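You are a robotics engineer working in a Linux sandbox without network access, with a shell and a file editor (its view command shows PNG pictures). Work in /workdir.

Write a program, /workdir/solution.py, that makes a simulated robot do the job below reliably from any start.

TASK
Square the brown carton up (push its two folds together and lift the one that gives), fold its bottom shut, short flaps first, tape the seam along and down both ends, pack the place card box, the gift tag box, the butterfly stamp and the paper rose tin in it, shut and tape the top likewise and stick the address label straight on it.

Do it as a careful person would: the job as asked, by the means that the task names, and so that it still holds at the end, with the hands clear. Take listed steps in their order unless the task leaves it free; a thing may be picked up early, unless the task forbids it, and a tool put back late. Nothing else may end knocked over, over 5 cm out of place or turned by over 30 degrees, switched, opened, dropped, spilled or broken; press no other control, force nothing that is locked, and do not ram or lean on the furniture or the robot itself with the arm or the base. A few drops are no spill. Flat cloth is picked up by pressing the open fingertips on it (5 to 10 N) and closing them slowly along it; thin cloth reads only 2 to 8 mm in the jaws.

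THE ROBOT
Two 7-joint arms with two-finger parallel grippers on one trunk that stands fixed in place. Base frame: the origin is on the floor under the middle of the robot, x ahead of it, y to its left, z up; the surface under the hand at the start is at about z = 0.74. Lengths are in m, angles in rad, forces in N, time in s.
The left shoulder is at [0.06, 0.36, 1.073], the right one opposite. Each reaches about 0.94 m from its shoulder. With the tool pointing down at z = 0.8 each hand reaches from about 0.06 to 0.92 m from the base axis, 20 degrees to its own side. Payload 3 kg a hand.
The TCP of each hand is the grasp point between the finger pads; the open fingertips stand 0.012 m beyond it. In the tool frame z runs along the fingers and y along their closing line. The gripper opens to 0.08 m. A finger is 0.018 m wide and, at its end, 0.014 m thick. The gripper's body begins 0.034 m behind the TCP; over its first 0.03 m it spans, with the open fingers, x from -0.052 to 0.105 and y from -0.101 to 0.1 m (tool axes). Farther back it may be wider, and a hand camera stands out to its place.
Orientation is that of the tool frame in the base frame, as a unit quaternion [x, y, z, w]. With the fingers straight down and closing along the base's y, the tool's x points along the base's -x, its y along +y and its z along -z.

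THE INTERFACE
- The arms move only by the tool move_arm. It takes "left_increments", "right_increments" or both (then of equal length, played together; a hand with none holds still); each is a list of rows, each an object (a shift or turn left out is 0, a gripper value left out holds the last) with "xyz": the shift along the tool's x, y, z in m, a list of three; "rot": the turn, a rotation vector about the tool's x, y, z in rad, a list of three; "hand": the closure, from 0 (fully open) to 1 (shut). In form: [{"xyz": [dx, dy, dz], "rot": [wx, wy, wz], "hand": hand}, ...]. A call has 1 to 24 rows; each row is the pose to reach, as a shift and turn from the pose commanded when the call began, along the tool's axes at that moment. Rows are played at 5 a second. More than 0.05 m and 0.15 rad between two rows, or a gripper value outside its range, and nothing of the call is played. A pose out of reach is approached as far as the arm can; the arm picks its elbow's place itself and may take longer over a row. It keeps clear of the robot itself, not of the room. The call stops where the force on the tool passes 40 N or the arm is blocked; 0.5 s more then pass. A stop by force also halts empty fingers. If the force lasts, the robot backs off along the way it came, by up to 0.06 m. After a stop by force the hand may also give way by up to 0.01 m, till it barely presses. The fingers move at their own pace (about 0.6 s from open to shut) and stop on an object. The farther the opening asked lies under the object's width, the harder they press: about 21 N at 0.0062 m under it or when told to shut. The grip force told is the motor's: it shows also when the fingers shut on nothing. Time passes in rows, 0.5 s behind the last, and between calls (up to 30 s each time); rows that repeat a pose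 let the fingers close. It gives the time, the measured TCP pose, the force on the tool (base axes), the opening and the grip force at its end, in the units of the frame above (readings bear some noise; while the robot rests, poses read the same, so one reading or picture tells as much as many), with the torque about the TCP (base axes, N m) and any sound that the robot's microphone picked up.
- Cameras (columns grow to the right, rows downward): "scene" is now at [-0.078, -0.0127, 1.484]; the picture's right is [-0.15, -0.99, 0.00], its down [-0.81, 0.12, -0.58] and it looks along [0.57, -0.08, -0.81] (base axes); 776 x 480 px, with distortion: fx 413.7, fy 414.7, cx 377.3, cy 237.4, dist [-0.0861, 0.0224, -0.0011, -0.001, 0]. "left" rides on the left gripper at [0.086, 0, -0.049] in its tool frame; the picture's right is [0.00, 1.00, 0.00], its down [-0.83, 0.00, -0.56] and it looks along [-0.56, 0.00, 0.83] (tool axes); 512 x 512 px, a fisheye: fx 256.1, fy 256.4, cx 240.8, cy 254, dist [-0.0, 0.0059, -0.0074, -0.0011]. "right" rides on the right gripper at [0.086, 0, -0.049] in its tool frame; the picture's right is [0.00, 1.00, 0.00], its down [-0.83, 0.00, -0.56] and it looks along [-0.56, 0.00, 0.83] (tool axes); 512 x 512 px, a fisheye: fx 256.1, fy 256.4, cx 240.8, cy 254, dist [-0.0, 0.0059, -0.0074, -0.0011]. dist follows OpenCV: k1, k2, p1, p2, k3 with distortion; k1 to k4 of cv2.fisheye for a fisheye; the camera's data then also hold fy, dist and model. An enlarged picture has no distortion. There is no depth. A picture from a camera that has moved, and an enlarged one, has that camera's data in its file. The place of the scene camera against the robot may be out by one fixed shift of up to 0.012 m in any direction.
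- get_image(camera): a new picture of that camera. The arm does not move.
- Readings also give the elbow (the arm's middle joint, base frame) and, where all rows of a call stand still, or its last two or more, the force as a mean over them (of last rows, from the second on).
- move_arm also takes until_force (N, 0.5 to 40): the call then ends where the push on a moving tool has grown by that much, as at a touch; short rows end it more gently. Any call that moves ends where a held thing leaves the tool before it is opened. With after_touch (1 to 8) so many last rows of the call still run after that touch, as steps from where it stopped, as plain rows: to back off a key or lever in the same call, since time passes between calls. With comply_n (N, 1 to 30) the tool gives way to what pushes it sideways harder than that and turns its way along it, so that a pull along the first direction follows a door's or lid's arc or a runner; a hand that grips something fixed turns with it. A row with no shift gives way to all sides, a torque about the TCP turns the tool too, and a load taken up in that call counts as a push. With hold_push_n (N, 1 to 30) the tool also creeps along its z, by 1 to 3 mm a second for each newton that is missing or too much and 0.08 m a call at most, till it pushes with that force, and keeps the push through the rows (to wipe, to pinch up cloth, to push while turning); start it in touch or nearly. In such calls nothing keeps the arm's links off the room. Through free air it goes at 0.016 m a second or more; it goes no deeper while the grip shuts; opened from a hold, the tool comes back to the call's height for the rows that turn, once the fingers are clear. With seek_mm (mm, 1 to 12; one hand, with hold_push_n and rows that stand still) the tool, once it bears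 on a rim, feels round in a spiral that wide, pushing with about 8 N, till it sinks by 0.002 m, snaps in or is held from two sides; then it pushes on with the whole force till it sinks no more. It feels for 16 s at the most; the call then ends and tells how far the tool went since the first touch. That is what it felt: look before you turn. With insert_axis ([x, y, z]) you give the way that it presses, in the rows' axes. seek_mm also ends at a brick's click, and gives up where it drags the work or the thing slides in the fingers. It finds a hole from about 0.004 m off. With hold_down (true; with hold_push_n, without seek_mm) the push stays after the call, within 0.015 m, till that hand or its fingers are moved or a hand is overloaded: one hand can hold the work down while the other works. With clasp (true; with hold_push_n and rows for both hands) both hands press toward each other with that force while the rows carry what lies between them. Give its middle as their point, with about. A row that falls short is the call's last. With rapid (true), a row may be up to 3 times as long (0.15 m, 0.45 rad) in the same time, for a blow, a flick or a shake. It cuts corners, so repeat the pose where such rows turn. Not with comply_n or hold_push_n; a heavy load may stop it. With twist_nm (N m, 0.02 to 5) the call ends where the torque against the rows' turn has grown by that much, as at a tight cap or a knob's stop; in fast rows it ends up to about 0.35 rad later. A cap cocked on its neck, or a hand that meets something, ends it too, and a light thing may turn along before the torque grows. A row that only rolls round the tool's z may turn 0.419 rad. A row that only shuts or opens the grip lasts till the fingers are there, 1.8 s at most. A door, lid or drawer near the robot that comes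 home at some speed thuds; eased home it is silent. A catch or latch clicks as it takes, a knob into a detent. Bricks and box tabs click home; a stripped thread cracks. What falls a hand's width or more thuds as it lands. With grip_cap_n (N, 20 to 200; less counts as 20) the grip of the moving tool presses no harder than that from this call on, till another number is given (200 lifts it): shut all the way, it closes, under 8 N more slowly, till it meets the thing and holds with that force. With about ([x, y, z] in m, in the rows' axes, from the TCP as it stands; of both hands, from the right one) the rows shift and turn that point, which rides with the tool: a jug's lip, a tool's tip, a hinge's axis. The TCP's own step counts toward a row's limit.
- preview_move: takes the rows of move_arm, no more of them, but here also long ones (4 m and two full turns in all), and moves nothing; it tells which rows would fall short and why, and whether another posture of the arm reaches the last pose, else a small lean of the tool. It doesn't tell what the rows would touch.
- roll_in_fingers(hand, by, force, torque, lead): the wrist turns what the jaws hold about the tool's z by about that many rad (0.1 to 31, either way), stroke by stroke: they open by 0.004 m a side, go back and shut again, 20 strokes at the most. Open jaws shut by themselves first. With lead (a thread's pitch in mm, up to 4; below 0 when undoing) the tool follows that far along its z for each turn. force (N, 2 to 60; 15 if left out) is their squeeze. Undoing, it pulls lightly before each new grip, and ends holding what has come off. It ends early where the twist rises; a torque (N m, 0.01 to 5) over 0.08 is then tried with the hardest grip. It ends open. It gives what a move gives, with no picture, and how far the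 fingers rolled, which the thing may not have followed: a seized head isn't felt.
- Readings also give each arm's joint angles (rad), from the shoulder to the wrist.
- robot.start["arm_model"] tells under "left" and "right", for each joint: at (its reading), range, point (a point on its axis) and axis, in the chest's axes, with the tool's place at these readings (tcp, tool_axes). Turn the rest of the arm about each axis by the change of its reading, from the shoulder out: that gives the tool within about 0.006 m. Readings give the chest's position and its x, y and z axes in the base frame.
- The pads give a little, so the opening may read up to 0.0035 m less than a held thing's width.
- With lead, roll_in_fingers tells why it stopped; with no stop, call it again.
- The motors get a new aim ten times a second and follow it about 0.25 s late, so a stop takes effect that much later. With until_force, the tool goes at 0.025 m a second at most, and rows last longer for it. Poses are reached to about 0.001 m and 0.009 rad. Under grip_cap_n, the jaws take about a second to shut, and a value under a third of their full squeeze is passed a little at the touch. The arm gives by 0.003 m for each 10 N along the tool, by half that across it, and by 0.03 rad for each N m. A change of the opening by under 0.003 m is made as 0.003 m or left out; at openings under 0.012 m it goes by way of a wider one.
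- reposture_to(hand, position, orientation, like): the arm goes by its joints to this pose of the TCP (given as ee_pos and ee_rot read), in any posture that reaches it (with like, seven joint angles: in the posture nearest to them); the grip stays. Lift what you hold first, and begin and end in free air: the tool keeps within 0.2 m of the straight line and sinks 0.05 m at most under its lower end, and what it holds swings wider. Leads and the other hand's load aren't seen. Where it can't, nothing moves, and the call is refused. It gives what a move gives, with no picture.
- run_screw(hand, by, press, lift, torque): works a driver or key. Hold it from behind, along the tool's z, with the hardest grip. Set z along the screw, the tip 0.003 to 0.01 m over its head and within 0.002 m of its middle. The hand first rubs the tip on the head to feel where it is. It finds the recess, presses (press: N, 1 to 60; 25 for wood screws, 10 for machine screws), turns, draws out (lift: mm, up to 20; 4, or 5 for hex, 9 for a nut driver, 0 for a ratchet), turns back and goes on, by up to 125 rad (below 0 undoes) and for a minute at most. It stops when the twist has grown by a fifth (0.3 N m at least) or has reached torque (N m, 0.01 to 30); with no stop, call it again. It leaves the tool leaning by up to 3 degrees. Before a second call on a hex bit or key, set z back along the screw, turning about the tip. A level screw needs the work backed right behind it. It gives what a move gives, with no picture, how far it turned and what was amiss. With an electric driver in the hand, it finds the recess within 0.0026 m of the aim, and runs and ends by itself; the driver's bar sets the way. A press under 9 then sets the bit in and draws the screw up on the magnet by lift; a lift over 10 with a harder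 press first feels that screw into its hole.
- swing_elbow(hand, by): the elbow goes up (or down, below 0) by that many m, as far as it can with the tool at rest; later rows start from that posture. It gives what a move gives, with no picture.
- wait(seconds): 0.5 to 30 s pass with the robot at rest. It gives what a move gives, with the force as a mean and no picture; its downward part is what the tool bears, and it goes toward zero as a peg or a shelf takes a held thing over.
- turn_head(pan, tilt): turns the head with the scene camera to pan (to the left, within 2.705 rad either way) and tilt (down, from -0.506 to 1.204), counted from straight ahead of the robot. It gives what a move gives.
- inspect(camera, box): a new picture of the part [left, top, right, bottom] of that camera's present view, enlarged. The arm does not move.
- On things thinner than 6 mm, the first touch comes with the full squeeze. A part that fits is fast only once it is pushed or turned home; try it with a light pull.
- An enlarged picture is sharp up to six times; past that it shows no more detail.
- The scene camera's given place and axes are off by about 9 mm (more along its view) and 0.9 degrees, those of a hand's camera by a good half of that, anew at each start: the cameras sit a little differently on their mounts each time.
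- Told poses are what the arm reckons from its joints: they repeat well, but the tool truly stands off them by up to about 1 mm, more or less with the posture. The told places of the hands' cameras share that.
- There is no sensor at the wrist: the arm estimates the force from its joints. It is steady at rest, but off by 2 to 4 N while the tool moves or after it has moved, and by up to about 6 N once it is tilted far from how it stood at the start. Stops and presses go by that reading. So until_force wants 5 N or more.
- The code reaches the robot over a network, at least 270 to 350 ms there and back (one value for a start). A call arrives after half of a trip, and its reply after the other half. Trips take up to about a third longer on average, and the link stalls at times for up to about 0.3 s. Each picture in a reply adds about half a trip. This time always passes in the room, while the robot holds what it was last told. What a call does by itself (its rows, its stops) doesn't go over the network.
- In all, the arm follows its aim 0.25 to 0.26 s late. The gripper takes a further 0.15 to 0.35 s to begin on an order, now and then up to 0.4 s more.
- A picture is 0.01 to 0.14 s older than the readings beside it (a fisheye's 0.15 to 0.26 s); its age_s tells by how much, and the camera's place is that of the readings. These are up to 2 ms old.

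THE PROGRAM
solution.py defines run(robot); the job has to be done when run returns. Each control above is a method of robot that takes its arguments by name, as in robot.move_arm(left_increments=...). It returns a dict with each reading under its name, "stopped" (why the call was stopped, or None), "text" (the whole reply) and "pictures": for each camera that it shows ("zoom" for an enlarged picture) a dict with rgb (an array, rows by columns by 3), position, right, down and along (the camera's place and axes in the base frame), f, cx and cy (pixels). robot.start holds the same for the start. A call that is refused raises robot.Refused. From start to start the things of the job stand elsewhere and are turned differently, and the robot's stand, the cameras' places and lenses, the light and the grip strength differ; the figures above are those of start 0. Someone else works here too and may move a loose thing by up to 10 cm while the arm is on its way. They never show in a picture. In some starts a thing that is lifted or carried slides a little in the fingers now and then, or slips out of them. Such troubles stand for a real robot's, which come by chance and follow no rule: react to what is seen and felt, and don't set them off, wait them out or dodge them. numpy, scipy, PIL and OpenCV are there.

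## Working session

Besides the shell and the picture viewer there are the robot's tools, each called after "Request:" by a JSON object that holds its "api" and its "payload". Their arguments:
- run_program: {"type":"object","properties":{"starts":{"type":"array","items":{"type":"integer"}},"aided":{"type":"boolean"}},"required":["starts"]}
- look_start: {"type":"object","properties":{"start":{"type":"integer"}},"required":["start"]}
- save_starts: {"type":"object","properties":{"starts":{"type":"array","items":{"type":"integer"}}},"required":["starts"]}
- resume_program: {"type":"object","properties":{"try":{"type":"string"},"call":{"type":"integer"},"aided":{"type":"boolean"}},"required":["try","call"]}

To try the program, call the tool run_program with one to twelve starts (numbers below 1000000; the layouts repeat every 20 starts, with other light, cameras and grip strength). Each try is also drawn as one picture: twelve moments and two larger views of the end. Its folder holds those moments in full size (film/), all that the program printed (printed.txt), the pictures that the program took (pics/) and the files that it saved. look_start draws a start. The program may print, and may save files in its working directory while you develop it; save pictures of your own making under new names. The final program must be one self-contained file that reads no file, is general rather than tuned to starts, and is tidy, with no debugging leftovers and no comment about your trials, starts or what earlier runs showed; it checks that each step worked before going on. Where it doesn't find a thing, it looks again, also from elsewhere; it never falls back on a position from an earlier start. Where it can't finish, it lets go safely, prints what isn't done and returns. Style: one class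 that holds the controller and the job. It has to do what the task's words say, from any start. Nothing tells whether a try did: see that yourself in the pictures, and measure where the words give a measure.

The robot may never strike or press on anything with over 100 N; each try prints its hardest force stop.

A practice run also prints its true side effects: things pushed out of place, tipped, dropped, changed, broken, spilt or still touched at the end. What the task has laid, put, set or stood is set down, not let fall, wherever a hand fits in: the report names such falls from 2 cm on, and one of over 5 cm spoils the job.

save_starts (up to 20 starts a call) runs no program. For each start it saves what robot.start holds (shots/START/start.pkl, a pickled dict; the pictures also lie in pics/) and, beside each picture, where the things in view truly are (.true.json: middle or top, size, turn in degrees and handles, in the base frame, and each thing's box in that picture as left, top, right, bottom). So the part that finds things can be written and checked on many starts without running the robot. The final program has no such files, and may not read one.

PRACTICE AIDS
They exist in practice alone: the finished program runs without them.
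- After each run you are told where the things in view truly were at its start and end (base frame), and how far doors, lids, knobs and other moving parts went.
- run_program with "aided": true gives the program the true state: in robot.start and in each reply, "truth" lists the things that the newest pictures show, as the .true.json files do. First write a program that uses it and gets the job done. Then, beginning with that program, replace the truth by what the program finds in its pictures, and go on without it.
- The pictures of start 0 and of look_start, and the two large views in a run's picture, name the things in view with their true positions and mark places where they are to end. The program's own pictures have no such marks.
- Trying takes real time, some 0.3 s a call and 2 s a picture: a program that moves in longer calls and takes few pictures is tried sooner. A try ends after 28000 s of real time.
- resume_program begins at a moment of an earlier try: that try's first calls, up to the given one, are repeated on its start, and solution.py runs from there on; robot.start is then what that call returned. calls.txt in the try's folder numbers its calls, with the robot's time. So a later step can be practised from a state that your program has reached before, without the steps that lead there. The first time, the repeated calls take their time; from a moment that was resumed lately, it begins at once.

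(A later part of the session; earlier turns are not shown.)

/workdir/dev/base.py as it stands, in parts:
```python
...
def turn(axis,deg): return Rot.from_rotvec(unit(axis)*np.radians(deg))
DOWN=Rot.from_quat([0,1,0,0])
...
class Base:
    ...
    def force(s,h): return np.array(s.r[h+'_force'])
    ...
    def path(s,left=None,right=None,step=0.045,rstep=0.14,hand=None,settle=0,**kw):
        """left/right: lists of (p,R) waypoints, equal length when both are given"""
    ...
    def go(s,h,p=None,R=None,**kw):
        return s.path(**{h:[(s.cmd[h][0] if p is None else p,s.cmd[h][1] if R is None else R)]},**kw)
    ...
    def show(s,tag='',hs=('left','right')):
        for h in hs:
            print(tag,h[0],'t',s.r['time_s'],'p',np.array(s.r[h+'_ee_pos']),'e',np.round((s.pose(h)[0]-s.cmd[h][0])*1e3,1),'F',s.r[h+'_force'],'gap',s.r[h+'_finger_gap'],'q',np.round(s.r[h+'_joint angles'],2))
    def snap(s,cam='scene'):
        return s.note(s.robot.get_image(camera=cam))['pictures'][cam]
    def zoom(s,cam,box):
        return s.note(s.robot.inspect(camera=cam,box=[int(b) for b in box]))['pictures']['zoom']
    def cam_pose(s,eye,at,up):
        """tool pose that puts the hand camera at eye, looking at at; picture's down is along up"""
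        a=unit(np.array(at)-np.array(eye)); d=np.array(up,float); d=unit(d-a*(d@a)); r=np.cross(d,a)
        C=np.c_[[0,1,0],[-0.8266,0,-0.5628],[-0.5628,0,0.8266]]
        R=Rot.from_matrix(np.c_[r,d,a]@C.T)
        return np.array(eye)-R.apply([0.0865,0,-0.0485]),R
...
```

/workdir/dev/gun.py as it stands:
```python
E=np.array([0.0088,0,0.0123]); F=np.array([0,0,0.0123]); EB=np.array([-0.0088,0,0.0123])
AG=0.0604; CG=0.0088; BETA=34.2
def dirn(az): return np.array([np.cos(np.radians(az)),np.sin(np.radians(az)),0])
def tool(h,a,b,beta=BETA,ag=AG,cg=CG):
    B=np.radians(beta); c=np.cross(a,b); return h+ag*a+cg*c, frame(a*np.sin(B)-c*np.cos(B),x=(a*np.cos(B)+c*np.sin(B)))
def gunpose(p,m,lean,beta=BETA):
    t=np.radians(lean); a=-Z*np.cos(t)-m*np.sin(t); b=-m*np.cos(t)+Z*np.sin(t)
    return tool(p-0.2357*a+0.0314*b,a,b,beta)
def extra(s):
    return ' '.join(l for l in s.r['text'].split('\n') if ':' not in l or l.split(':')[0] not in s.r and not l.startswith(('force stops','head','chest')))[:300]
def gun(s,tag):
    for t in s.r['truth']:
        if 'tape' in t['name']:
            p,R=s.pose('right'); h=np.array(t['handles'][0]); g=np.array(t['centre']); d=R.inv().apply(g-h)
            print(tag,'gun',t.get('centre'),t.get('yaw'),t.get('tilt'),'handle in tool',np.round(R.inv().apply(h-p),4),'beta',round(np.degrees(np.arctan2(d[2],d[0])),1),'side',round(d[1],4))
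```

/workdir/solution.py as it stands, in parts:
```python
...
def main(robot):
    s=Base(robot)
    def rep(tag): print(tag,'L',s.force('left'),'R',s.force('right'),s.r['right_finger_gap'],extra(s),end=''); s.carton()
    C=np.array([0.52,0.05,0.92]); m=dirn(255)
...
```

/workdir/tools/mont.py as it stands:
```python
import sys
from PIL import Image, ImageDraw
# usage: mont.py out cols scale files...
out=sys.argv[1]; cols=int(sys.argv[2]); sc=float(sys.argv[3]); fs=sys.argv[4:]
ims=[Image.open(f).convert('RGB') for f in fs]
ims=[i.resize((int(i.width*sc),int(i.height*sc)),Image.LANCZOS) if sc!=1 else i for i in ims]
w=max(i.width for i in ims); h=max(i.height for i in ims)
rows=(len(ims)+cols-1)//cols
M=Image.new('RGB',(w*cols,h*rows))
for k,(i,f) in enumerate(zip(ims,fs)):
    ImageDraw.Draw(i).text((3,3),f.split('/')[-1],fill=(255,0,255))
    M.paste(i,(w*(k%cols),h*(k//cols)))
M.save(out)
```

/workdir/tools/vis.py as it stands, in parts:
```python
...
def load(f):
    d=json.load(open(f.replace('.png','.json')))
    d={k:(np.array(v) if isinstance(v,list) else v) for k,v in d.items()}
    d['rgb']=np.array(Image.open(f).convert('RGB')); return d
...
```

Request:
{"api": "resume_program", "payload": {"try": "047_start7", "call": 150, "aided": true}}

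```text
start 7: the program ran to its end; ended at 283 s after 18 calls; force stops 0; side effects: oc gun is still touched; picture: runs/048_start7/film.png
truly, at the start (base frame, m): brown carton middle [0.51, 0.07, 0.742], turned -90.0 degrees; place card box middle [0.523, 0.368, 0.762], turned 101.0 degrees; brown carton inside top [0.465, 0.07, 0.818], turned -90.0 degrees; gift tag box middle [0.502, 0.46, 0.76], turned 101.0 degrees; butterfly stamp middle [0.653, 0.393, 0.759], turned 106.0 degrees; paper rose tin middle [0.635, 0.486, 0.762], turned 101.0 degrees; address label middle [0.544, -0.435, 0.815], turned -90.0 degrees; carton leaflet middle [0.83, -0.02, 0.873], turned -90.0 degrees; brown carton back top flap middle [0.599, -0.08, 0.751], turned to 0.0 degrees (shut 90.0, open 0.0); brown carton back wall middle [0.51, -0.08, 0.751], turned to 178.0 degrees (shut 90.0, open 0.0); red parcel tape gun middle [0.53, -0.29, 0.769], turned 0.0 degrees; order board middle [0.575, 0.426, 0.743], turned 101.0 degrees; brown carton front top flap middle [0.599, 0.07, 0.742], turned to 0.0 degrees (shut 90.0, open 0.0); brown carton back bottom flap middle [0.421, -0.08, 0.751], turned to 0.0 degrees (shut 90.0, open 0.0); brown carton left top flap middle [0.595, 0.105, 0.748], turned to 0.0 degrees (shut 90.0, open 0.0); brown carton left bottom flap middle [0.425, 0.105, 0.748], turned to 0.0 degrees (shut 90.0, open 0.0)
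truly, at the end (base frame, m): brown carton middle [0.446, 0.072, 0.866], turned -105.0 degrees; place card box middle [0.523, 0.368, 0.762], turned 101.0 degrees; brown carton inside top [0.521, 0.052, 0.911], turned -105.0 degrees; gift tag box middle [0.502, 0.46, 0.76], turned 101.0 degrees; butterfly stamp middle [0.653, 0.393, 0.759], turned 106.0 degrees; paper rose tin middle [0.635, 0.486, 0.762], turned 101.0 degrees; address label middle [0.544, -0.435, 0.815], turned -90.0 degrees; red parcel tape gun middle [0.428, -0.295, 1.005], turned 74.0 degrees; brown carton left bottom flap middle [0.54, 0.123, 0.91], turned to 95.3 degrees (shut 90.0, open 0.0); brown carton back bottom flap middle [0.558, 0.042, 0.917], turned to 90.6 degrees (shut 90.0, open 0.0); brown carton front bottom flap middle [0.483, 0.062, 0.917], turned to 90.6 degrees (shut 90.0, open 0.0); brown carton left wall middle [0.55, 0.16, 0.866], turned to 90.1 degrees (shut 90.0, open 0.0); brown carton right bottom flap middle [0.501, -0.019, 0.91], turned to 95.1 degrees (shut 90.0, open 0.0); brown carton back wall middle [0.595, 0.032, 0.866], turned to 89.9 degrees (shut 90.0, open 0.0); brown carton right wall middle [0.492, -0.056, 0.866], turned to 90.1 degrees (shut 90.0, open 0.0); brown carton left top flap middle [0.55, 0.16, 0.782], turned to -0.0 degrees (shut 90.0, open 0.0)
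truly, parts that move: brown carton back top flap turns from 90 (shut) to 0 (open) degrees: 0 at the start, 0 to 1.7 on the way, 1.5 at the end; brown carton back wall turns from 90 (shut) to 0 (open) degrees: 178 at the start, 89.8 to 178 on the way, 89.9 at the end; brown carton front top flap turns from 90 (shut) to 0 (open) degrees: 0 at the start, 0 to 0.8 on the way, 0.3 at the end; brown carton back bottom flap turns from 90 (shut) to 0 (open) degrees: 0 at the start, 0 to 90.7 on the way, 90.6 at the end; brown carton left top flap turns from 90 (shut) to 0 (open) degrees: 0 at the start, 0 to 0 on the way, -0 at the end; brown carton left bottom flap turns from 90 (shut) to 0 (open) degrees: 0 at the start, 0 to 95.4 on the way, 95.3 at the end; brown carton front bottom flap turns from 90 (shut) to 0 (open) degrees: 44.2 at the start, 44.2 to 90.6 on the way, 90.6 at the end; brown carton left wall turns from 90 (shut) to 0 (open) degrees: 90.2 at the start, 90.1 to 90.2 on the way, 90.1 at the end
.6 | ftf 0.3 | lbf 95.3 | ltf -0 | lw 90.1 | rbf 95
(0.113, 0.004, 65) L [ 2.4 -2.  12.7] R [-7.1 -0.1  2.3] 0.0227  t 244.7 C [0.446, 0.07, 0.866] yaw -105.0 tilt 90 | bbf 90.6 | btf 1.4 | bw 89.9 | fbf 90.6 | ftf 0.5 | lbf 95.3 | ltf -0 | lw 90.1 | rbf 95
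(0.117, 0.002, 78) L [ 1.7  0.8 12.9] R [-7.   0.5  1.7] 0.0224  t 245.9 C [0.446, 0.07, 0.866] yaw -105.0 tilt 90 | bbf 90.6 | btf 1.4 | bw 89.9 | fbf 90.6 | ftf 0.5 | lbf 95.3 | ltf -0 | lw 90.1 | rbf 95
(0.12, -0.003, 80) L [ 1.9  0.3 13. ] R [-7.  -1.8  3.2] 0.0224  t 246.9 C [0.446, 0.07, 0.866] yaw -105.0 tilt 90 | bbf 90.6 | btf 1.4 | bw 89.9 | fbf 90.6 | ftf 0.5 | lbf 95.3 | ltf -0 | lw 90.1 | rbf 95
(0.12, -0.015, 80) L [ 2.2 -0.2 12.9] R [-7.3 -3.3  6.1] 0.0238  t 248.8 C [0.446, 0.07, 0.866] yaw -105.0 tilt 90 | bbf 90.6 | btf 1.4 | bw 89.9 | fbf 90.6 | ftf 0.5 | lbf 95.3 | ltf -0 | lw 90.1 | rbf 95
 gun [0.453, -0.197, 0.983] 76.0 90 handle in tool [-0.055   0.006  -0.0257] beta 34.0 side -0.0264
(0.12, -0.03, 80) L [ 2.1  0.8 12.7] R [-8.1 -9.6  7.2] 0.0255  t 251.2 C [0.446, 0.07, 0.866] yaw -105.0 tilt 90 | bbf 90.6 | btf 1.4 | bw 89.9 | fbf 90.6 | lbf 95.3 | ltf -0 | lw 90.1 | rbf 95
(0.12, -0.055, 80) L [ 2.8  3.5 12.5] R [ -9.3 -12.8   7.9] 0.0287  t 253.1 C [0.447, 0.072, 0.866] yaw -105.0 tilt 90 | bbf 90.6 | btf 1.4 | bw 89.9 | fbf 90.6 | lbf 95.3 | ltf -0 | lw 90.1 | rbf 95
 gun [0.452, -0.203, 0.952] 76.0 90 handle in tool [-0.0513  0.0174 -0.0241] beta 34.4 side -0.0445
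 l t 253.1 p [0.5401 0.1195 0.9326] e [0.5 1.9 0. ] F [2.8, 3.5, 12.5] gap 0.0556 q [-1.04  1.06  1.45  2.24 -0.84  0.87 -0.92]
 r t 253.1 p [ 0.4531 -0.2352  0.9288] e [-1.1 -5.5  2.4] F [-9.3, -12.8, 7.9] gap 0.0287 q [-1.35  1.54  1.31  2.13 -0.17  1.49 -3.26]
(0.128, -0.055, 80) L [ 2.7  3.4 12.7] R [-7.4 -2.7  4.2] 0.0287  t 255.2 C [0.447, 0.072, 0.866] yaw -105.0 tilt 90 | bbf 90.6 | btf 1.4 | bw 89.9 | fbf 90.6 | lbf 95.3 | ltf -0 | lw 90.1 | rbf 95.1
(0.24, -0.0, 70) L [ 3.1  1.8 13. ] R [-6.   1.3 -2.2] 0.0276  t 257.1 C [0.447, 0.072, 0.866] yaw -105.0 tilt 90 | bbf 90.6 | btf 1.5 | bw 89.9 | fbf 90.6 | lbf 95.3 | ltf -0 | lw 90.1 | rbf 95.1
off L [ 0.  -1.3 -2. ] R [-5.7  1.3 -2.3] 0.0276  t 260.9 C [0.446, 0.072, 0.866] yaw -105.0 tilt 90 | bbf 90.6 | bw 89.9 | fbf 90.6 | lbf 95.3 | ltf -0 | lw 90.1 | rbf 95.1 | rw 90.1
20s L [-0.1 -1.5 -2.1] R [-5.8  1.  -2.4] 0.0276  t 282.2 C [0.446, 0.072, 0.866] yaw -105.0 tilt 90 | bbf 90.6 | bw 89.9 | fbf 90.6 | lbf 95.3 | ltf -0 | lw 90.1 | rbf 95.1 | rw 90.1
```

```bash
cd /workdir; cat > tools/last.sh <<'EOF'
#!/bin/bash
# montage of the latest run's pictures: last.sh cols scale [glob]
d=$(ls -d /workdir/runs/* | tail -1); python3 /workdir/tools/mont.py /tmp/m.png ${1:-3} ${2:-0.6} $(ls $d/pics/${3:-*}.png | tail -${4:-12}); ls $d/pics/${3:-*}.png | tail -${4:-12} | xargs -n1 basename | tr '\n' ' '; tail -1 $d/calls.txt
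EOF
chmod +x tools/last.sh; tools/last.sh 3 0.6
```

```text
191_zoom.png 194_zoom.png 195_scene.png 198_zoom.png 199_right.png 201_zoom.png 204_zoom.png 168 282.5 s inspect
```

View /tmp/m.png

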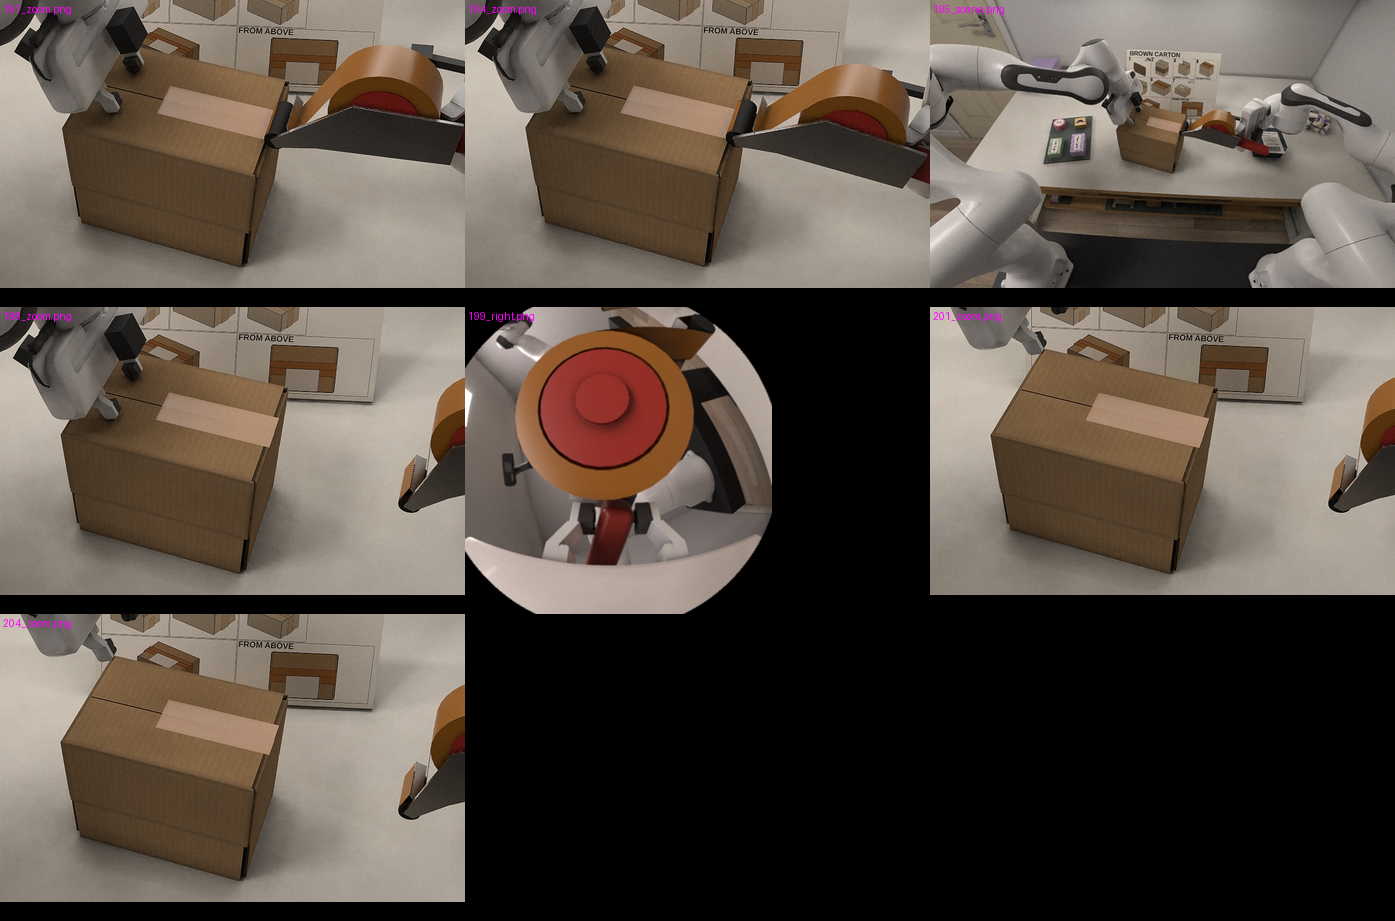

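```bash
cd /workdir; cat > dev/e28.py <<'EOF'
def main(robot):
    s=Base(robot)
    def rep(tag): print(tag,'L',s.force('left'),'R',s.force('right'),s.r['right_finger_gap'],extra(s))
    C=np.array([0.52,0.05,0.92]); m=dirn(255)
    def G(d,z,l,**k): s.path(right=[gunpose(C+m*d+Z*z,m,l)],**k); rep((d,z,l))
    G(0.113,0.005,50,step=0.01); G(0.118,0.005,65); G(0.122,0.003,80); G(0.125,0.0,80); G(0.125,-0.006,80)
    G(0.123,-0.006,80); G(0.1215,-0.007,80); G(0.12,-0.008,80)
    G(0.12,-0.018,80,step=0.005); gun(s,'')
    G(0.12,-0.035,80,step=0.005); G(0.12,-0.055,80,step=0.005); s.zoom('scene',[300,150,500,300]); gun(s,''); s.show()
    G(0.128,-0.055,80,step=0.005);
    G(0.24,-0.0,70); s.zoom('scene',[300,150,500,300])
    s.go('right',*gunpose(C+m*0.22+Z*0.0,m,20)); s.snap('right')
EOF
cat dev/base.py dev/gun.py dev/e28.py > solution.py
```

```text
(no output)
```

Request:
{"api": "resume_program", "payload": {"try": "047_start7", "call": 150, "aided": true}}

```text
start 7: the program ran to its end; ended at 262 s after 17 calls; force stops 0; side effects: carton back bottom is still touched; carton front bottom is still touched; oc gun is still touched; picture: runs/049_start7/film.png
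truly, at the start (base frame, m): brown carton middle [0.51, 0.07, 0.742], turned -90.0 degrees; place card box middle [0.523, 0.368, 0.762], turned 101.0 degrees; brown carton inside top [0.465, 0.07, 0.818], turned -90.0 degrees; gift tag box middle [0.502, 0.46, 0.76], turned 101.0 degrees; butterfly stamp middle [0.653, 0.393, 0.759], turned 106.0 degrees; paper rose tin middle [0.635, 0.486, 0.762], turned 101.0 degrees; address label middle [0.544, -0.435, 0.815], turned -90.0 degrees; carton leaflet middle [0.83, -0.02, 0.873], turned -90.0 degrees; brown carton back top flap middle [0.599, -0.08, 0.751], turned to 0.0 degrees (shut 90.0, open 0.0); brown carton back wall middle [0.51, -0.08, 0.751], turned to 178.0 degrees (shut 90.0, open 0.0); red parcel tape gun middle [0.53, -0.29, 0.769], turned 0.0 degrees; order board middle [0.575, 0.426, 0.743], turned 101.0 degrees; brown carton front top flap middle [0.599, 0.07, 0.742], turned to 0.0 degrees (shut 90.0, open 0.0); brown carton back bottom flap middle [0.421, -0.08, 0.751], turned to 0.0 degrees (shut 90.0, open 0.0); brown carton left top flap middle [0.595, 0.105, 0.748], turned to 0.0 degrees (shut 90.0, open 0.0); brown carton left bottom flap middle [0.425, 0.105, 0.748], turned to 0.0 degrees (shut 90.0, open 0.0)
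truly, at the end (base frame, m): brown carton middle [0.446, 0.07, 0.866], turned -105.0 degrees; place card box middle [0.523, 0.368, 0.762], turned 101.0 degrees; brown carton inside top [0.521, 0.05, 0.911], turned -105.0 degrees; gift tag box middle [0.502, 0.46, 0.76], turned 101.0 degrees; butterfly stamp middle [0.653, 0.393, 0.759], turned 106.0 degrees; paper rose tin middle [0.635, 0.486, 0.762], turned 101.0 degrees; address label middle [0.544, -0.435, 0.815], turned -90.0 degrees; brown carton left bottom flap middle [0.54, 0.122, 0.91], turned to 95.3 degrees (shut 90.0, open 0.0); red parcel tape gun middle [0.462, -0.165, 1.069], turned 75.0 degrees; brown carton left wall middle [0.55, 0.158, 0.866], turned to 90.1 degrees (shut 90.0, open 0.0); brown carton back bottom flap middle [0.558, 0.041, 0.917], turned to 90.6 degrees (shut 90.0, open 0.0); brown carton front bottom flap middle [0.483, 0.06, 0.917], turned to 90.6 degrees (shut 90.0, open 0.0); brown carton back wall middle [0.595, 0.031, 0.866], turned to 89.9 degrees (shut 90.0, open 0.0); brown carton right bottom flap middle [0.501, -0.021, 0.91], turned to 95.0 degrees (shut 90.0, open 0.0); brown carton left top flap middle [0.55, 0.158, 0.781], turned to -0.0 degrees (shut 90.0, open 0.0); brown carton front top flap middle [0.447, 0.07, 0.778], turned to 0.4 degrees (shut 90.0, open 0.0)
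truly, parts that move: brown carton back top flap turns from 90 (shut) to 0 (open) degrees: 0 at the start, 0 to 0 on the way, 0 at the end; brown carton back wall turns from 90 (shut) to 0 (open) degrees: 178 at the start, 89.9 to 178 on the way, 89.9 at the end; brown carton front top flap turns from 90 (shut) to 0 (open) degrees: 0 at the start, 0 to 0.6 on the way, 0.4 at the end; brown carton back bottom flap turns from 90 (shut) to 0 (open) degrees: 0 at the start, 0 to 90.6 on the way, 90.6 at the end; brown carton left top flap turns from 90 (shut) to 0 (open) degrees: 0 at the start, 0 to 0 on the way, -0 at the end; brown carton left bottom flap turns from 90 (shut) to 0 (open) degrees: 0 at the start, 0 to 95.3 on the way, 95.3 at the end; brown carton left wall turns from 90 (shut) to 0 (open) degrees: 90.1 at the start, 90.1 to 90.1 on the way, 90.1 at the end; brown carton front bottom flap turns from 90 (shut) to 0 (open) degrees: 90.6 at the start, 90.6 to 90.6 on the way, 90.6 at the end
(0.113, 0.005, 50) L [ 1.3 -0.5 13.2] R [-5.3  1.4  5.5] 0.0227 
(0.118, 0.005, 65) L [ 2.2 -2.2 12.8] R [-6.9 -0.1 -0.7] 0.022 
(0.122, 0.003, 80) L [ 0.9  0.8 13.2] R [-6.5  1.7 -2.2] 0.022 
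(0.125, 0.0, 80) L [ 1.5 -0.3 12.8] R [-6.1  1.3 -2.3] 0.022 
(0.125, -0.006, 80) L [ 1.4 -0.2 13. ] R [-6.   1.1 -2.3] 0.022 
(0.123, -0.006, 80) L [ 1.5 -0.6 13.1] R [-6.   1.  -2.2] 0.022 
(0.1215, -0.007, 80) L [ 1.7 -0.9 13.1] R [-6.4 -0.5 -1.6] 0.022 
(0.12, -0.008, 80) L [ 1.7 -0.1 13. ] R [-7.  -3.3 -1.1] 0.022 
(0.12, -0.018, 80) L [ 1.6  0.  13. ] R [-6.8 -2.1 -0.9] 0.022 
 gun [0.454, -0.195, 0.974] 75.0 90 handle in tool [-0.0552 -0.0008 -0.026 ] beta 34.4 side -0.0163
(0.12, -0.035, 80) L [ 1.8 -0.2 12.9] R [-7.2 -2.8 -1.4] 0.022 
(0.12, -0.055, 80) L [ 1.7 -0.1 12.9] R [-7.8 -2.7 -1.9] 0.022 
 gun [0.454, -0.195, 0.937] 75.0 90 handle in tool [-0.0559 -0.0002 -0.0259] beta 33.8 side -0.0165
 l t 255.5 p [0.5394 0.1177 0.9326] e [-0.2  0.1  0. ] F [1.7, -0.1, 12.9] gap 0.0556 q [-1.03  1.06  1.45  2.24 -0.84  0.87 -0.92]
 r t 255.5 p [ 0.4538 -0.2319  0.927 ] e [-0.4 -2.2  0.6] F [-7.8, -2.7, -1.9] gap 0.022 q [-1.35  1.51  1.31  2.14 -0.18  1.47 -3.22]
(0.128, -0.055, 80) L [ 1.5  0.  13. ] R [-5.8  1.8 -2.5] 0.022 
(0.24, -0.0, 70) L [ 2.  -0.2 12. ] R [-4.7  1.9 -2. ] 0.022
```

```bash
cd /workdir; tools/last.sh 3 0.6
```

```text
198_zoom.png 201_zoom.png 203_right.png 167 261.7 s get_image
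```

View /tmp/m.png

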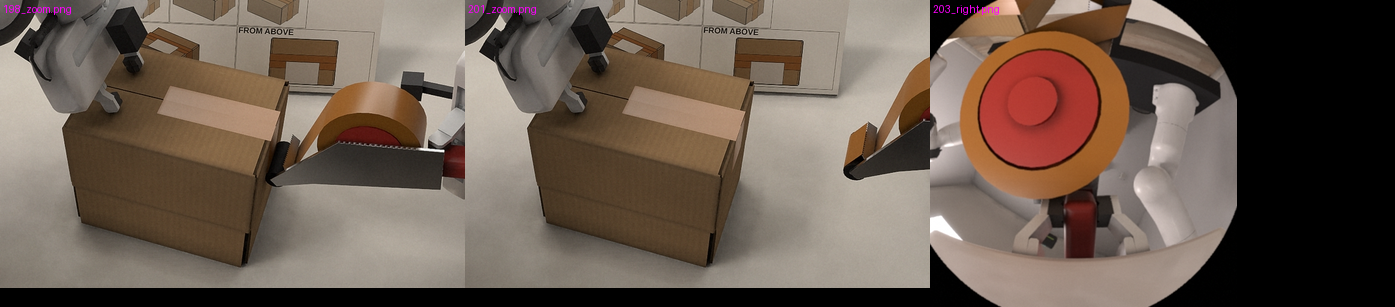

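```bash
cd /workdir; python3 -c "
from PIL import Image
a=Image.open('runs/049_start7/pics/201_zoom.png'); print(a.size); a.crop((330,110,540,460)).resize((630,1050),Image.LANCZOS).save('/tmp/m.png')"
```

```text
(776, 481)
```

View /tmp/m.png

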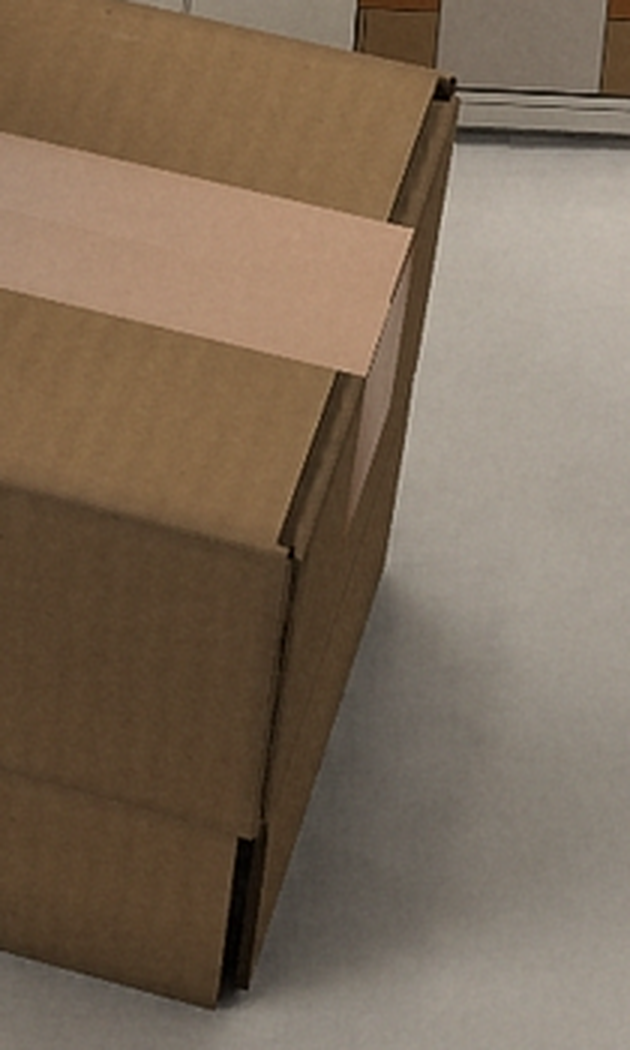

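```bash
cd /workdir
python3 - <<'EOF'
import json,glob
for s in (0,7):
    for t in json.load(open(glob.glob(f'shots/{s}/pics/*scene.true.json')[0] if glob.glob(f'shots/{s}/pics/*scene.true.json') else glob.glob(f'shots/{s}/*scene.true.json')[0])):
        if 'label' in t['name'] or s==7 and 'carton' not in t['name']: print(s,t)
EOF
ls runs/002_start0/pics runs/003_start0/pics | grep png
```

```text
000_left.png
000_right.png
000_scene.png
002_zoom.png
003_zoom.png
004_zoom.png
005_zoom.png
006_zoom.png
007_zoom.png
009_zoom.png
010_zoom.png
012_zoom.png
015_zoom.png
000_left.png
000_right.png
000_scene.png
003_zoom.png
006_zoom.png
008_zoom.png
010_zoom.png
013_zoom.png
015_zoom.pngTraceback (most recent call last):
  File "<stdin>", line 4, in <module>
TypeError: string indices must be integers, not 'str'
```

```bash
cd /workdir; cat > dev/e30.py <<'EOF'
def main(robot):
    s=Base(robot)
    L=np.array([0.544,-0.435,0.815])
    s.go('right',[0.5,-0.35,1.05],DOWN)
    for eye in ([0.42,-0.435,0.98],[0.50,-0.58,0.92]):
        p,R=s.cam_pose(eye,L,-Z if eye[1]<-0.5 else -X)
        print(p,R.as_matrix().round(2))
        s.go('right',p,R); s.zoom('right',[140,150,340,350])
    for t in s.r['truth']:
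        if 'label' in t['name']: print(t)
EOF
cat dev/base.py dev/gun.py dev/e30.py > solution.py; cat dev/e9.py; cat dev/e8.py
```

```text
E=np.array([0.0088,0,0.0123]); F=np.array([0,0,0.0123])
def run(robot):
    s=Base(robot)
    def rep(tag): print(tag,'L',s.force('left'),'R',s.force('right'),end=''); s.carton()
    u=Y; v=X; C=np.array([0.508,0.012,0.818]); off=np.array([0,0,0.042]); t=86
    def H(side,C,a,d,roll=None):
        R=turn(u,a-45 if roll is None else roll)*turn(v,-side*t)*frame(-Z,x=-side*u)
        return (C+turn(u,a).apply(off)+side*u*(0.113+d)-R.apply(E),R)
    def both(C,a,d,roll=None): return dict(left=[H(1,C,a,d,roll)],right=[H(-1,C,a,d,roll)])
    s.path(**both(C+Z*0.13,0,0.04,0),hand=0.5); s.snap()
    s.path(**both(C+Z*0.03,0,0.025)); s.show()
    s.path(**both(C,0,0.008),step=0.02)
    s.path(**both(C,0,-0.003),step=0.003); rep('clasp')
    Ls=[];Rs=[]
    for a in range(0,91,6):
        A=np.radians(a); c=C*[1,1,0]+Z*(0.74+0.127*np.sin(A)+0.078*np.cos(A)+0.012)+u*0.04*a/90
        Ls.append(H(1,c,a,-0.003)); Rs.append(H(-1,c,a,-0.003))
    s.path(left=Ls,right=Rs); rep('turned'); s.show()
    C=C*[1,1,0]+Z*0.867+u*0.04
    s.path(**both(C,90,-0.003),step=0.004); rep('down'); s.snap()
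    s.path(**both(C,90,0.02),step=0.006); rep('open')
    s.path(**both(C+Z*0.2,90,0.08,0)); s.snap(); rep('clear')
    for t in s.r['truth']:
        if 'carton' in t['name']: print(t['name'],t.get('centre'),t.get('pivot'))
def square(s):
    c=s.T['brown carton']; a=np.radians(c['yaw']); u=-np.array([np.cos(a),np.sin(a),0]); v=np.cross(u,Z)
    O=np.array(c['centre']); O[2]=0.743
    E=np.array([0.0088,0,0.0123]); F=np.array([0,0,0.0123])
    def L(y,z,t=8,e=E):
        Rl=turn(v,-t)*frame(-Z,x=-u); return (O+u*y+Z*z-Rl.apply(e),Rl)
    def R(y,z,t=8,e=E):
        Rr=turn(v,t)*frame(-Z,x=u); return (O+u*y+Z*z-Rr.apply(e),Rr)
    def rep(tag): print(tag,'L',s.force('left'),'R',s.force('right'),'eR',np.round((s.pose('right')[0]-s.cmd['right'][0])*1e3,1),end=''); s.carton()
    s.path(left=[(O+u*0.23+Z*0.26,L(0,0)[1]),L(0.12,0.06)],right=[(O-u*0.37+Z*0.3,DOWN),R(-0.268,0.16)],hand={'left':0.4,'right':0.4})
    s.path(left=[L(0.118,0)],right=[R(-0.268,0.0055)],step=0.02)
    s.snap()
    def arc(a,d=0,t=8,out=0,sh=0,dz=0):
        A=np.radians(a); return R(-0.11-(0.15+out)*np.cos(A)+d+sh,(0.15+out)*np.sin(A)+dz,t)
    def lf(psi,t,sh=0,out=0,dz=0):
        A=np.radians(psi); return L(-0.11+sh+(0.22+out)*np.cos(A),(0.22+out)*np.sin(A)+dz,t)
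    s.path(left=[L(0.10,0)],right=[R(-0.25,0.0055)],step=0.005); rep('push')
    s.path(left=[L(0.11-d,0) for d in (0.01,0.007,0.004,0.002)],right=[arc(a,d) for a,d in ((6,0.01),(12,0.007),(20,0.004),(30,0.002))],step=0.005); rep(30)
    for A,psi,tl,tr,sh in ((40,3,30,20,-0.01),(52,6,48,19,-0.025),(65,8,58,12,-0.04),(78,9,63,6,-0.05),(92,9,65,0,-0.05)):
        s.path(left=[lf(psi,tl,sh,-0.001)],right=[arc(A,0,tr,-0.002,sh)],step=0.01); rep(A)
    s.snap()
    p,Rl=s.cmd['left']
    s.path(left=[(p+u*0.02+Z*0.002,Rl)],step=0.003); rep('left off')
    s.path(left=[(p+u*0.04+Z*0.04,Rl),(p+u*0.15+Z*0.2,Rl)]); rep('left off')
    for a in (105,120,135,145):
        s.path(right=[arc(a-7,0,-3,-0.002,sh),arc(a,0,-3,-0.002,sh)],step=0.01); rep(a)
    s.snap()
    for a in (130,115,100,85):
        s.path(right=[arc(a+7,0,0,0.000,sh),arc(a,0,0,0.001+(130-a)*1e-4,sh)],step=0.01); rep(a)
    s.by('right',[0,0,0.02],step=0.005)
    s.by('right',[0,-0.05,0.1])
    s.note(robot_.wait(seconds=5)); rep('wait')
    s.snap()
def run(robot):
    global robot_; robot_=robot
    s=Base(robot); square(s)
```

Request:
{"api": "run_program", "payload": {"starts": [7], "aided": true}}

```text
start 7: the program ran to its end; ended at 9 s after 3 calls; force stops 0; side effects: none; picture: runs/050_start7/film.png
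truly, at the start (base frame, m): brown carton middle [0.51, 0.07, 0.742], turned -90.0 degrees; place card box middle [0.523, 0.368, 0.762], turned 101.0 degrees; brown carton inside top [0.465, 0.07, 0.818], turned -90.0 degrees; gift tag box middle [0.502, 0.46, 0.76], turned 101.0 degrees; butterfly stamp middle [0.653, 0.393, 0.759], turned 106.0 degrees; paper rose tin middle [0.635, 0.486, 0.762], turned 101.0 degrees; address label middle [0.544, -0.435, 0.815], turned -90.0 degrees; carton leaflet middle [0.83, -0.02, 0.873], turned -90.0 degrees; brown carton back top flap middle [0.599, -0.08, 0.751], turned to 0.0 degrees (shut 90.0, open 0.0); brown carton back wall middle [0.51, -0.08, 0.751], turned to 178.0 degrees (shut 90.0, open 0.0); red parcel tape gun middle [0.53, -0.29, 0.769], turned 0.0 degrees; order board middle [0.575, 0.426, 0.743], turned 101.0 degrees; brown carton front top flap middle [0.599, 0.07, 0.742], turned to 0.0 degrees (shut 90.0, open 0.0); brown carton back bottom flap middle [0.421, -0.08, 0.751], turned to 0.0 degrees (shut 90.0, open 0.0); brown carton left top flap middle [0.595, 0.105, 0.748], turned to 0.0 degrees (shut 90.0, open 0.0); brown carton left bottom flap middle [0.425, 0.105, 0.748], turned to 0.0 degrees (shut 90.0, open 0.0)
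truly, at the end (base frame, m): brown carton middle [0.51, 0.07, 0.742], turned -90.0 degrees; place card box middle [0.523, 0.368, 0.762], turned 101.0 degrees; brown carton inside top [0.465, 0.07, 0.818], turned -90.0 degrees; gift tag box middle [0.502, 0.46, 0.76], turned 101.0 degrees; butterfly stamp middle [0.653, 0.393, 0.759], turned 106.0 degrees; paper rose tin middle [0.635, 0.486, 0.762], turned 101.0 degrees; address label middle [0.544, -0.435, 0.815], turned -90.0 degrees; label feeder middle [0.57, -0.435, 0.777], turned -90.0 degrees; red parcel tape gun middle [0.53, -0.29, 0.769], turned 0.0 degrees; order board middle [0.575, 0.426, 0.743], turned 101.0 degrees; brown carton back bottom flap middle [0.421, -0.08, 0.751], turned to 0.0 degrees (shut 90.0, open 0.0); brown carton back wall middle [0.51, -0.08, 0.751], turned to 178.0 degrees (shut 90.0, open 0.0); brown carton back top flap middle [0.599, -0.08, 0.751], turned to 0.0 degrees (shut 90.0, open 0.0); brown carton left bottom flap middle [0.425, 0.105, 0.748], turned to 0.0 degrees (shut 90.0, open 0.0); brown carton left wall middle [0.51, 0.105, 0.748], turned to 2.0 degrees (shut 90.0, open 0.0); brown carton front bottom flap middle [0.421, 0.07, 0.742], turned to 0.0 degrees (shut 90.0, open 0.0)
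truly, parts that move: brown carton back top flap turns from 90 (shut) to 0 (open) degrees: 0 at the start, 0 to 0 on the way, 0 at the end; brown carton back wall turns from 90 (shut) to 0 (open) degrees: 178 at the start, 178 to 178 on the way, 178 at the end; brown carton front top flap turns from 90 (shut) to 0 (open) degrees: 0 at the start, 0 to 0 on the way, 0 at the end; brown carton back bottom flap turns from 90 (shut) to 0 (open) degrees: 0 at the start, 0 to 0 on the way, 0 at the end; brown carton left top flap turns from 90 (shut) to 0 (open) degrees: 0 at the start, 0 to 0 on the way, 0 at the end; brown carton left bottom flap turns from 90 (shut) to 0 (open) degrees: 0 at the start, 0 to 0 on the way, 0 at the end; brown carton left wall turns from 90 (shut) to 0 (open) degrees: 2 at the start, 2 to 2 on the way, 2 at the end; brown carton front bottom flap turns from 90 (shut) to 0 (open) degrees: 0 at the start, 0 to 0 on the way, 0 at the end
[ 0.438  -0.435   0.8825] [[ 0.32  0.    0.95]
 [ 0.   -1.    0.  ]
 [ 0.95  0.   -0.32]]
   OFF right 0.0319 0.514 [-0.159, -0.182, 0.082, 2.972, -2.859, 0.855, 0.223]
HALT
```

```bash
cd /workdir; tools/last.sh 2 1 '*zoom'
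```

```text
3 8.6 s get_imagels: cannot access '/workdir/runs/050_start7/pics/*zoom.png': No such file or directory
Traceback (most recent call last):
  File "/workdir/tools/mont.py", line 7, in <module>
    w=max(i.width for i in ims); h=max(i.height for i in ims)
ValueError: max() iterable argument is empty
ls: cannot access '/workdir/runs/050_start7/pics/*zoom.png': No such file or directory
basename: missing operand
Try 'basename --help' for more information.
```

View /tmp/m.png

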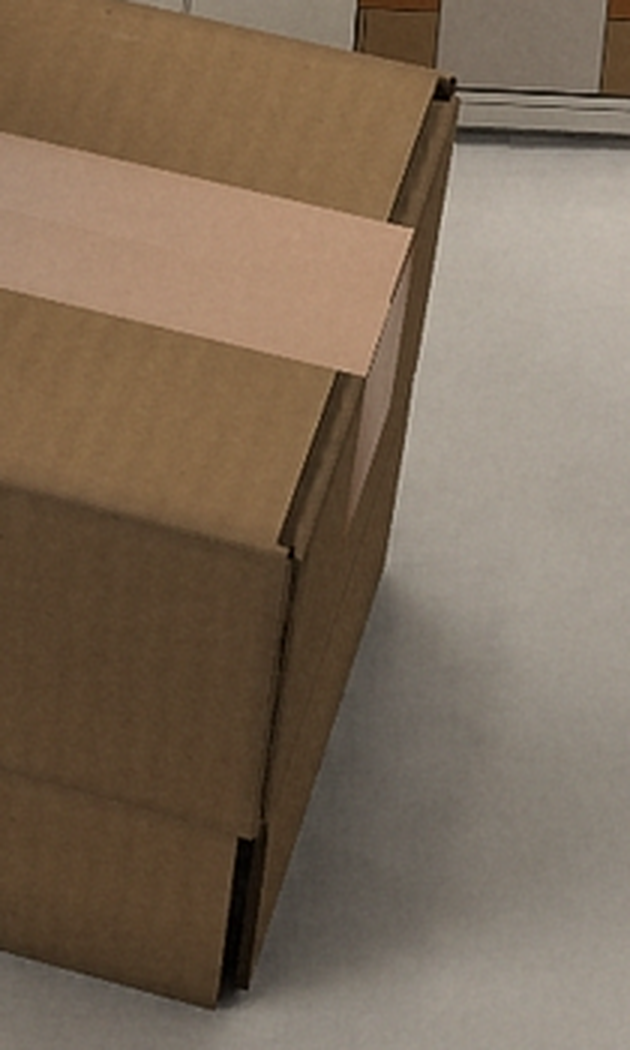

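```bash
cd /workdir; cat > dev/e30.py <<'EOF'
def main(robot):
    s=Base(robot)
    L=np.array([0.544,-0.435,0.815])
    s.go('right',[0.5,-0.35,1.05],DOWN)
    s.go('right',[0.50,-0.435,0.89],DOWN); s.zoom('right',[110,110,370,370])
    s.go('right',[0.53,-0.49,0.86],turn(Y,0)*turn(X,25)*turn(Z,90)*DOWN); s.zoom('right',[110,110,370,370])
    for t in s.r['truth']:
        if 'label' in t['name']: print(t)
EOF
cat dev/base.py dev/gun.py dev/e30.py > solution.py
```

```text
(no output)
```

Request:
{"api": "run_program", "payload": {"starts": [7], "aided": true}}

```text
start 7: the program ran to its end; ended at 8 s after 5 calls; force stops 0; side effects: none; picture: runs/051_start7/film.png
truly, at the start (base frame, m): brown carton middle [0.51, 0.07, 0.742], turned -90.0 degrees; place card box middle [0.523, 0.368, 0.762], turned 101.0 degrees; brown carton inside top [0.465, 0.07, 0.818], turned -90.0 degrees; gift tag box middle [0.502, 0.46, 0.76], turned 101.0 degrees; butterfly stamp middle [0.653, 0.393, 0.759], turned 106.0 degrees; paper rose tin middle [0.635, 0.486, 0.762], turned 101.0 degrees; address label middle [0.544, -0.435, 0.815], turned -90.0 degrees; carton leaflet middle [0.83, -0.02, 0.873], turned -90.0 degrees; brown carton back top flap middle [0.599, -0.08, 0.751], turned to 0.0 degrees (shut 90.0, open 0.0); brown carton back wall middle [0.51, -0.08, 0.751], turned to 178.0 degrees (shut 90.0, open 0.0); red parcel tape gun middle [0.53, -0.29, 0.769], turned 0.0 degrees; order board middle [0.575, 0.426, 0.743], turned 101.0 degrees; brown carton front top flap middle [0.599, 0.07, 0.742], turned to 0.0 degrees (shut 90.0, open 0.0); brown carton back bottom flap middle [0.421, -0.08, 0.751], turned to 0.0 degrees (shut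 90.0, open 0.0); brown carton left top flap middle [0.595, 0.105, 0.748], turned to 0.0 degrees (shut 90.0, open 0.0); brown carton left bottom flap middle [0.425, 0.105, 0.748], turned to 0.0 degrees (shut 90.0, open 0.0)
truly, at the end (base frame, m): brown carton middle [0.51, 0.07, 0.742], turned -90.0 degrees; place card box middle [0.523, 0.368, 0.762], turned 101.0 degrees; brown carton inside top [0.465, 0.07, 0.818], turned -90.0 degrees; gift tag box middle [0.502, 0.46, 0.76], turned 101.0 degrees; butterfly stamp middle [0.653, 0.393, 0.759], turned 106.0 degrees; paper rose tin middle [0.635, 0.486, 0.762], turned 101.0 degrees; address label middle [0.544, -0.435, 0.815], turned -90.0 degrees; label feeder middle [0.57, -0.435, 0.777], turned -90.0 degrees; red parcel tape gun middle [0.53, -0.29, 0.769], turned 0.0 degrees; order board middle [0.575, 0.426, 0.743], turned 101.0 degrees; tea towel middle [0.795, -0.736, 0.756], its own corners [[0.77, -0.663, 0.741], [0.667, -0.759, 0.741], [0.912, -0.789, 0.744], [0.843, -0.621, 0.742]], 28% lying open; brown carton left bottom flap middle [0.425, 0.105, 0.748], turned to 0.0 degrees (shut 90.0, open 0.0); brown carton back wall middle [0.51, -0.08, 0.751], turned to 178.0 degrees (shut 90.0, open 0.0); brown carton back top flap middle [0.599, -0.08, 0.751], turned to 0.0 degrees (shut 90.0, open 0.0); brown carton left wall middle [0.51, 0.105, 0.748], turned to 2.0 degrees (shut 90.0, open 0.0); brown carton back bottom flap middle [0.421, -0.08, 0.751], turned to 0.0 degrees (shut 90.0, open 0.0)
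truly, parts that move: brown carton back top flap turns from 90 (shut) to 0 (open) degrees: 0 at the start, 0 to 0 on the way, 0 at the end; brown carton back wall turns from 90 (shut) to 0 (open) degrees: 178 at the start, 178 to 178 on the way, 178 at the end; brown carton front top flap turns from 90 (shut) to 0 (open) degrees: 0 at the start, 0 to 0 on the way, 0 at the end; brown carton back bottom flap turns from 90 (shut) to 0 (open) degrees: 0 at the start, 0 to 0 on the way, 0 at the end; brown carton left top flap turns from 90 (shut) to 0 (open) degrees: 0 at the start, 0 to 0 on the way, 0 at the end; brown carton left bottom flap turns from 90 (shut) to 0 (open) degrees: 0 at the start, 0 to 0 on the way, 0 at the end; brown carton left wall turns from 90 (shut) to 0 (open) degrees: 2 at the start, 2 to 2 on the way, 2 at the end; brown carton front bottom flap turns from 90 (shut) to 0 (open) degrees: 0 at the start, 0 to 0 on the way, 0 at the end
{'name': 'address label', 'centre': [0.544, -0.435, 0.815], 'size': [0.076, 0.114, 0.0], 'yaw': -90.0, 'tilt': 0, 'foot_top_z': [0.814, 0.816]}
{'name': 'label feeder', 'centre': [0.57, -0.435, 0.777], 'size': [0.12, 0.118, 0.075], 'yaw': -90.0, 'tilt': 0, 'foot_top_z': [0.74, 0.815]}
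```

```bash
cd /workdir; tools/last.sh 2 1 '*zoom'
```

```text
003_zoom.png 006_zoom.png 5 7.7 s inspect
```

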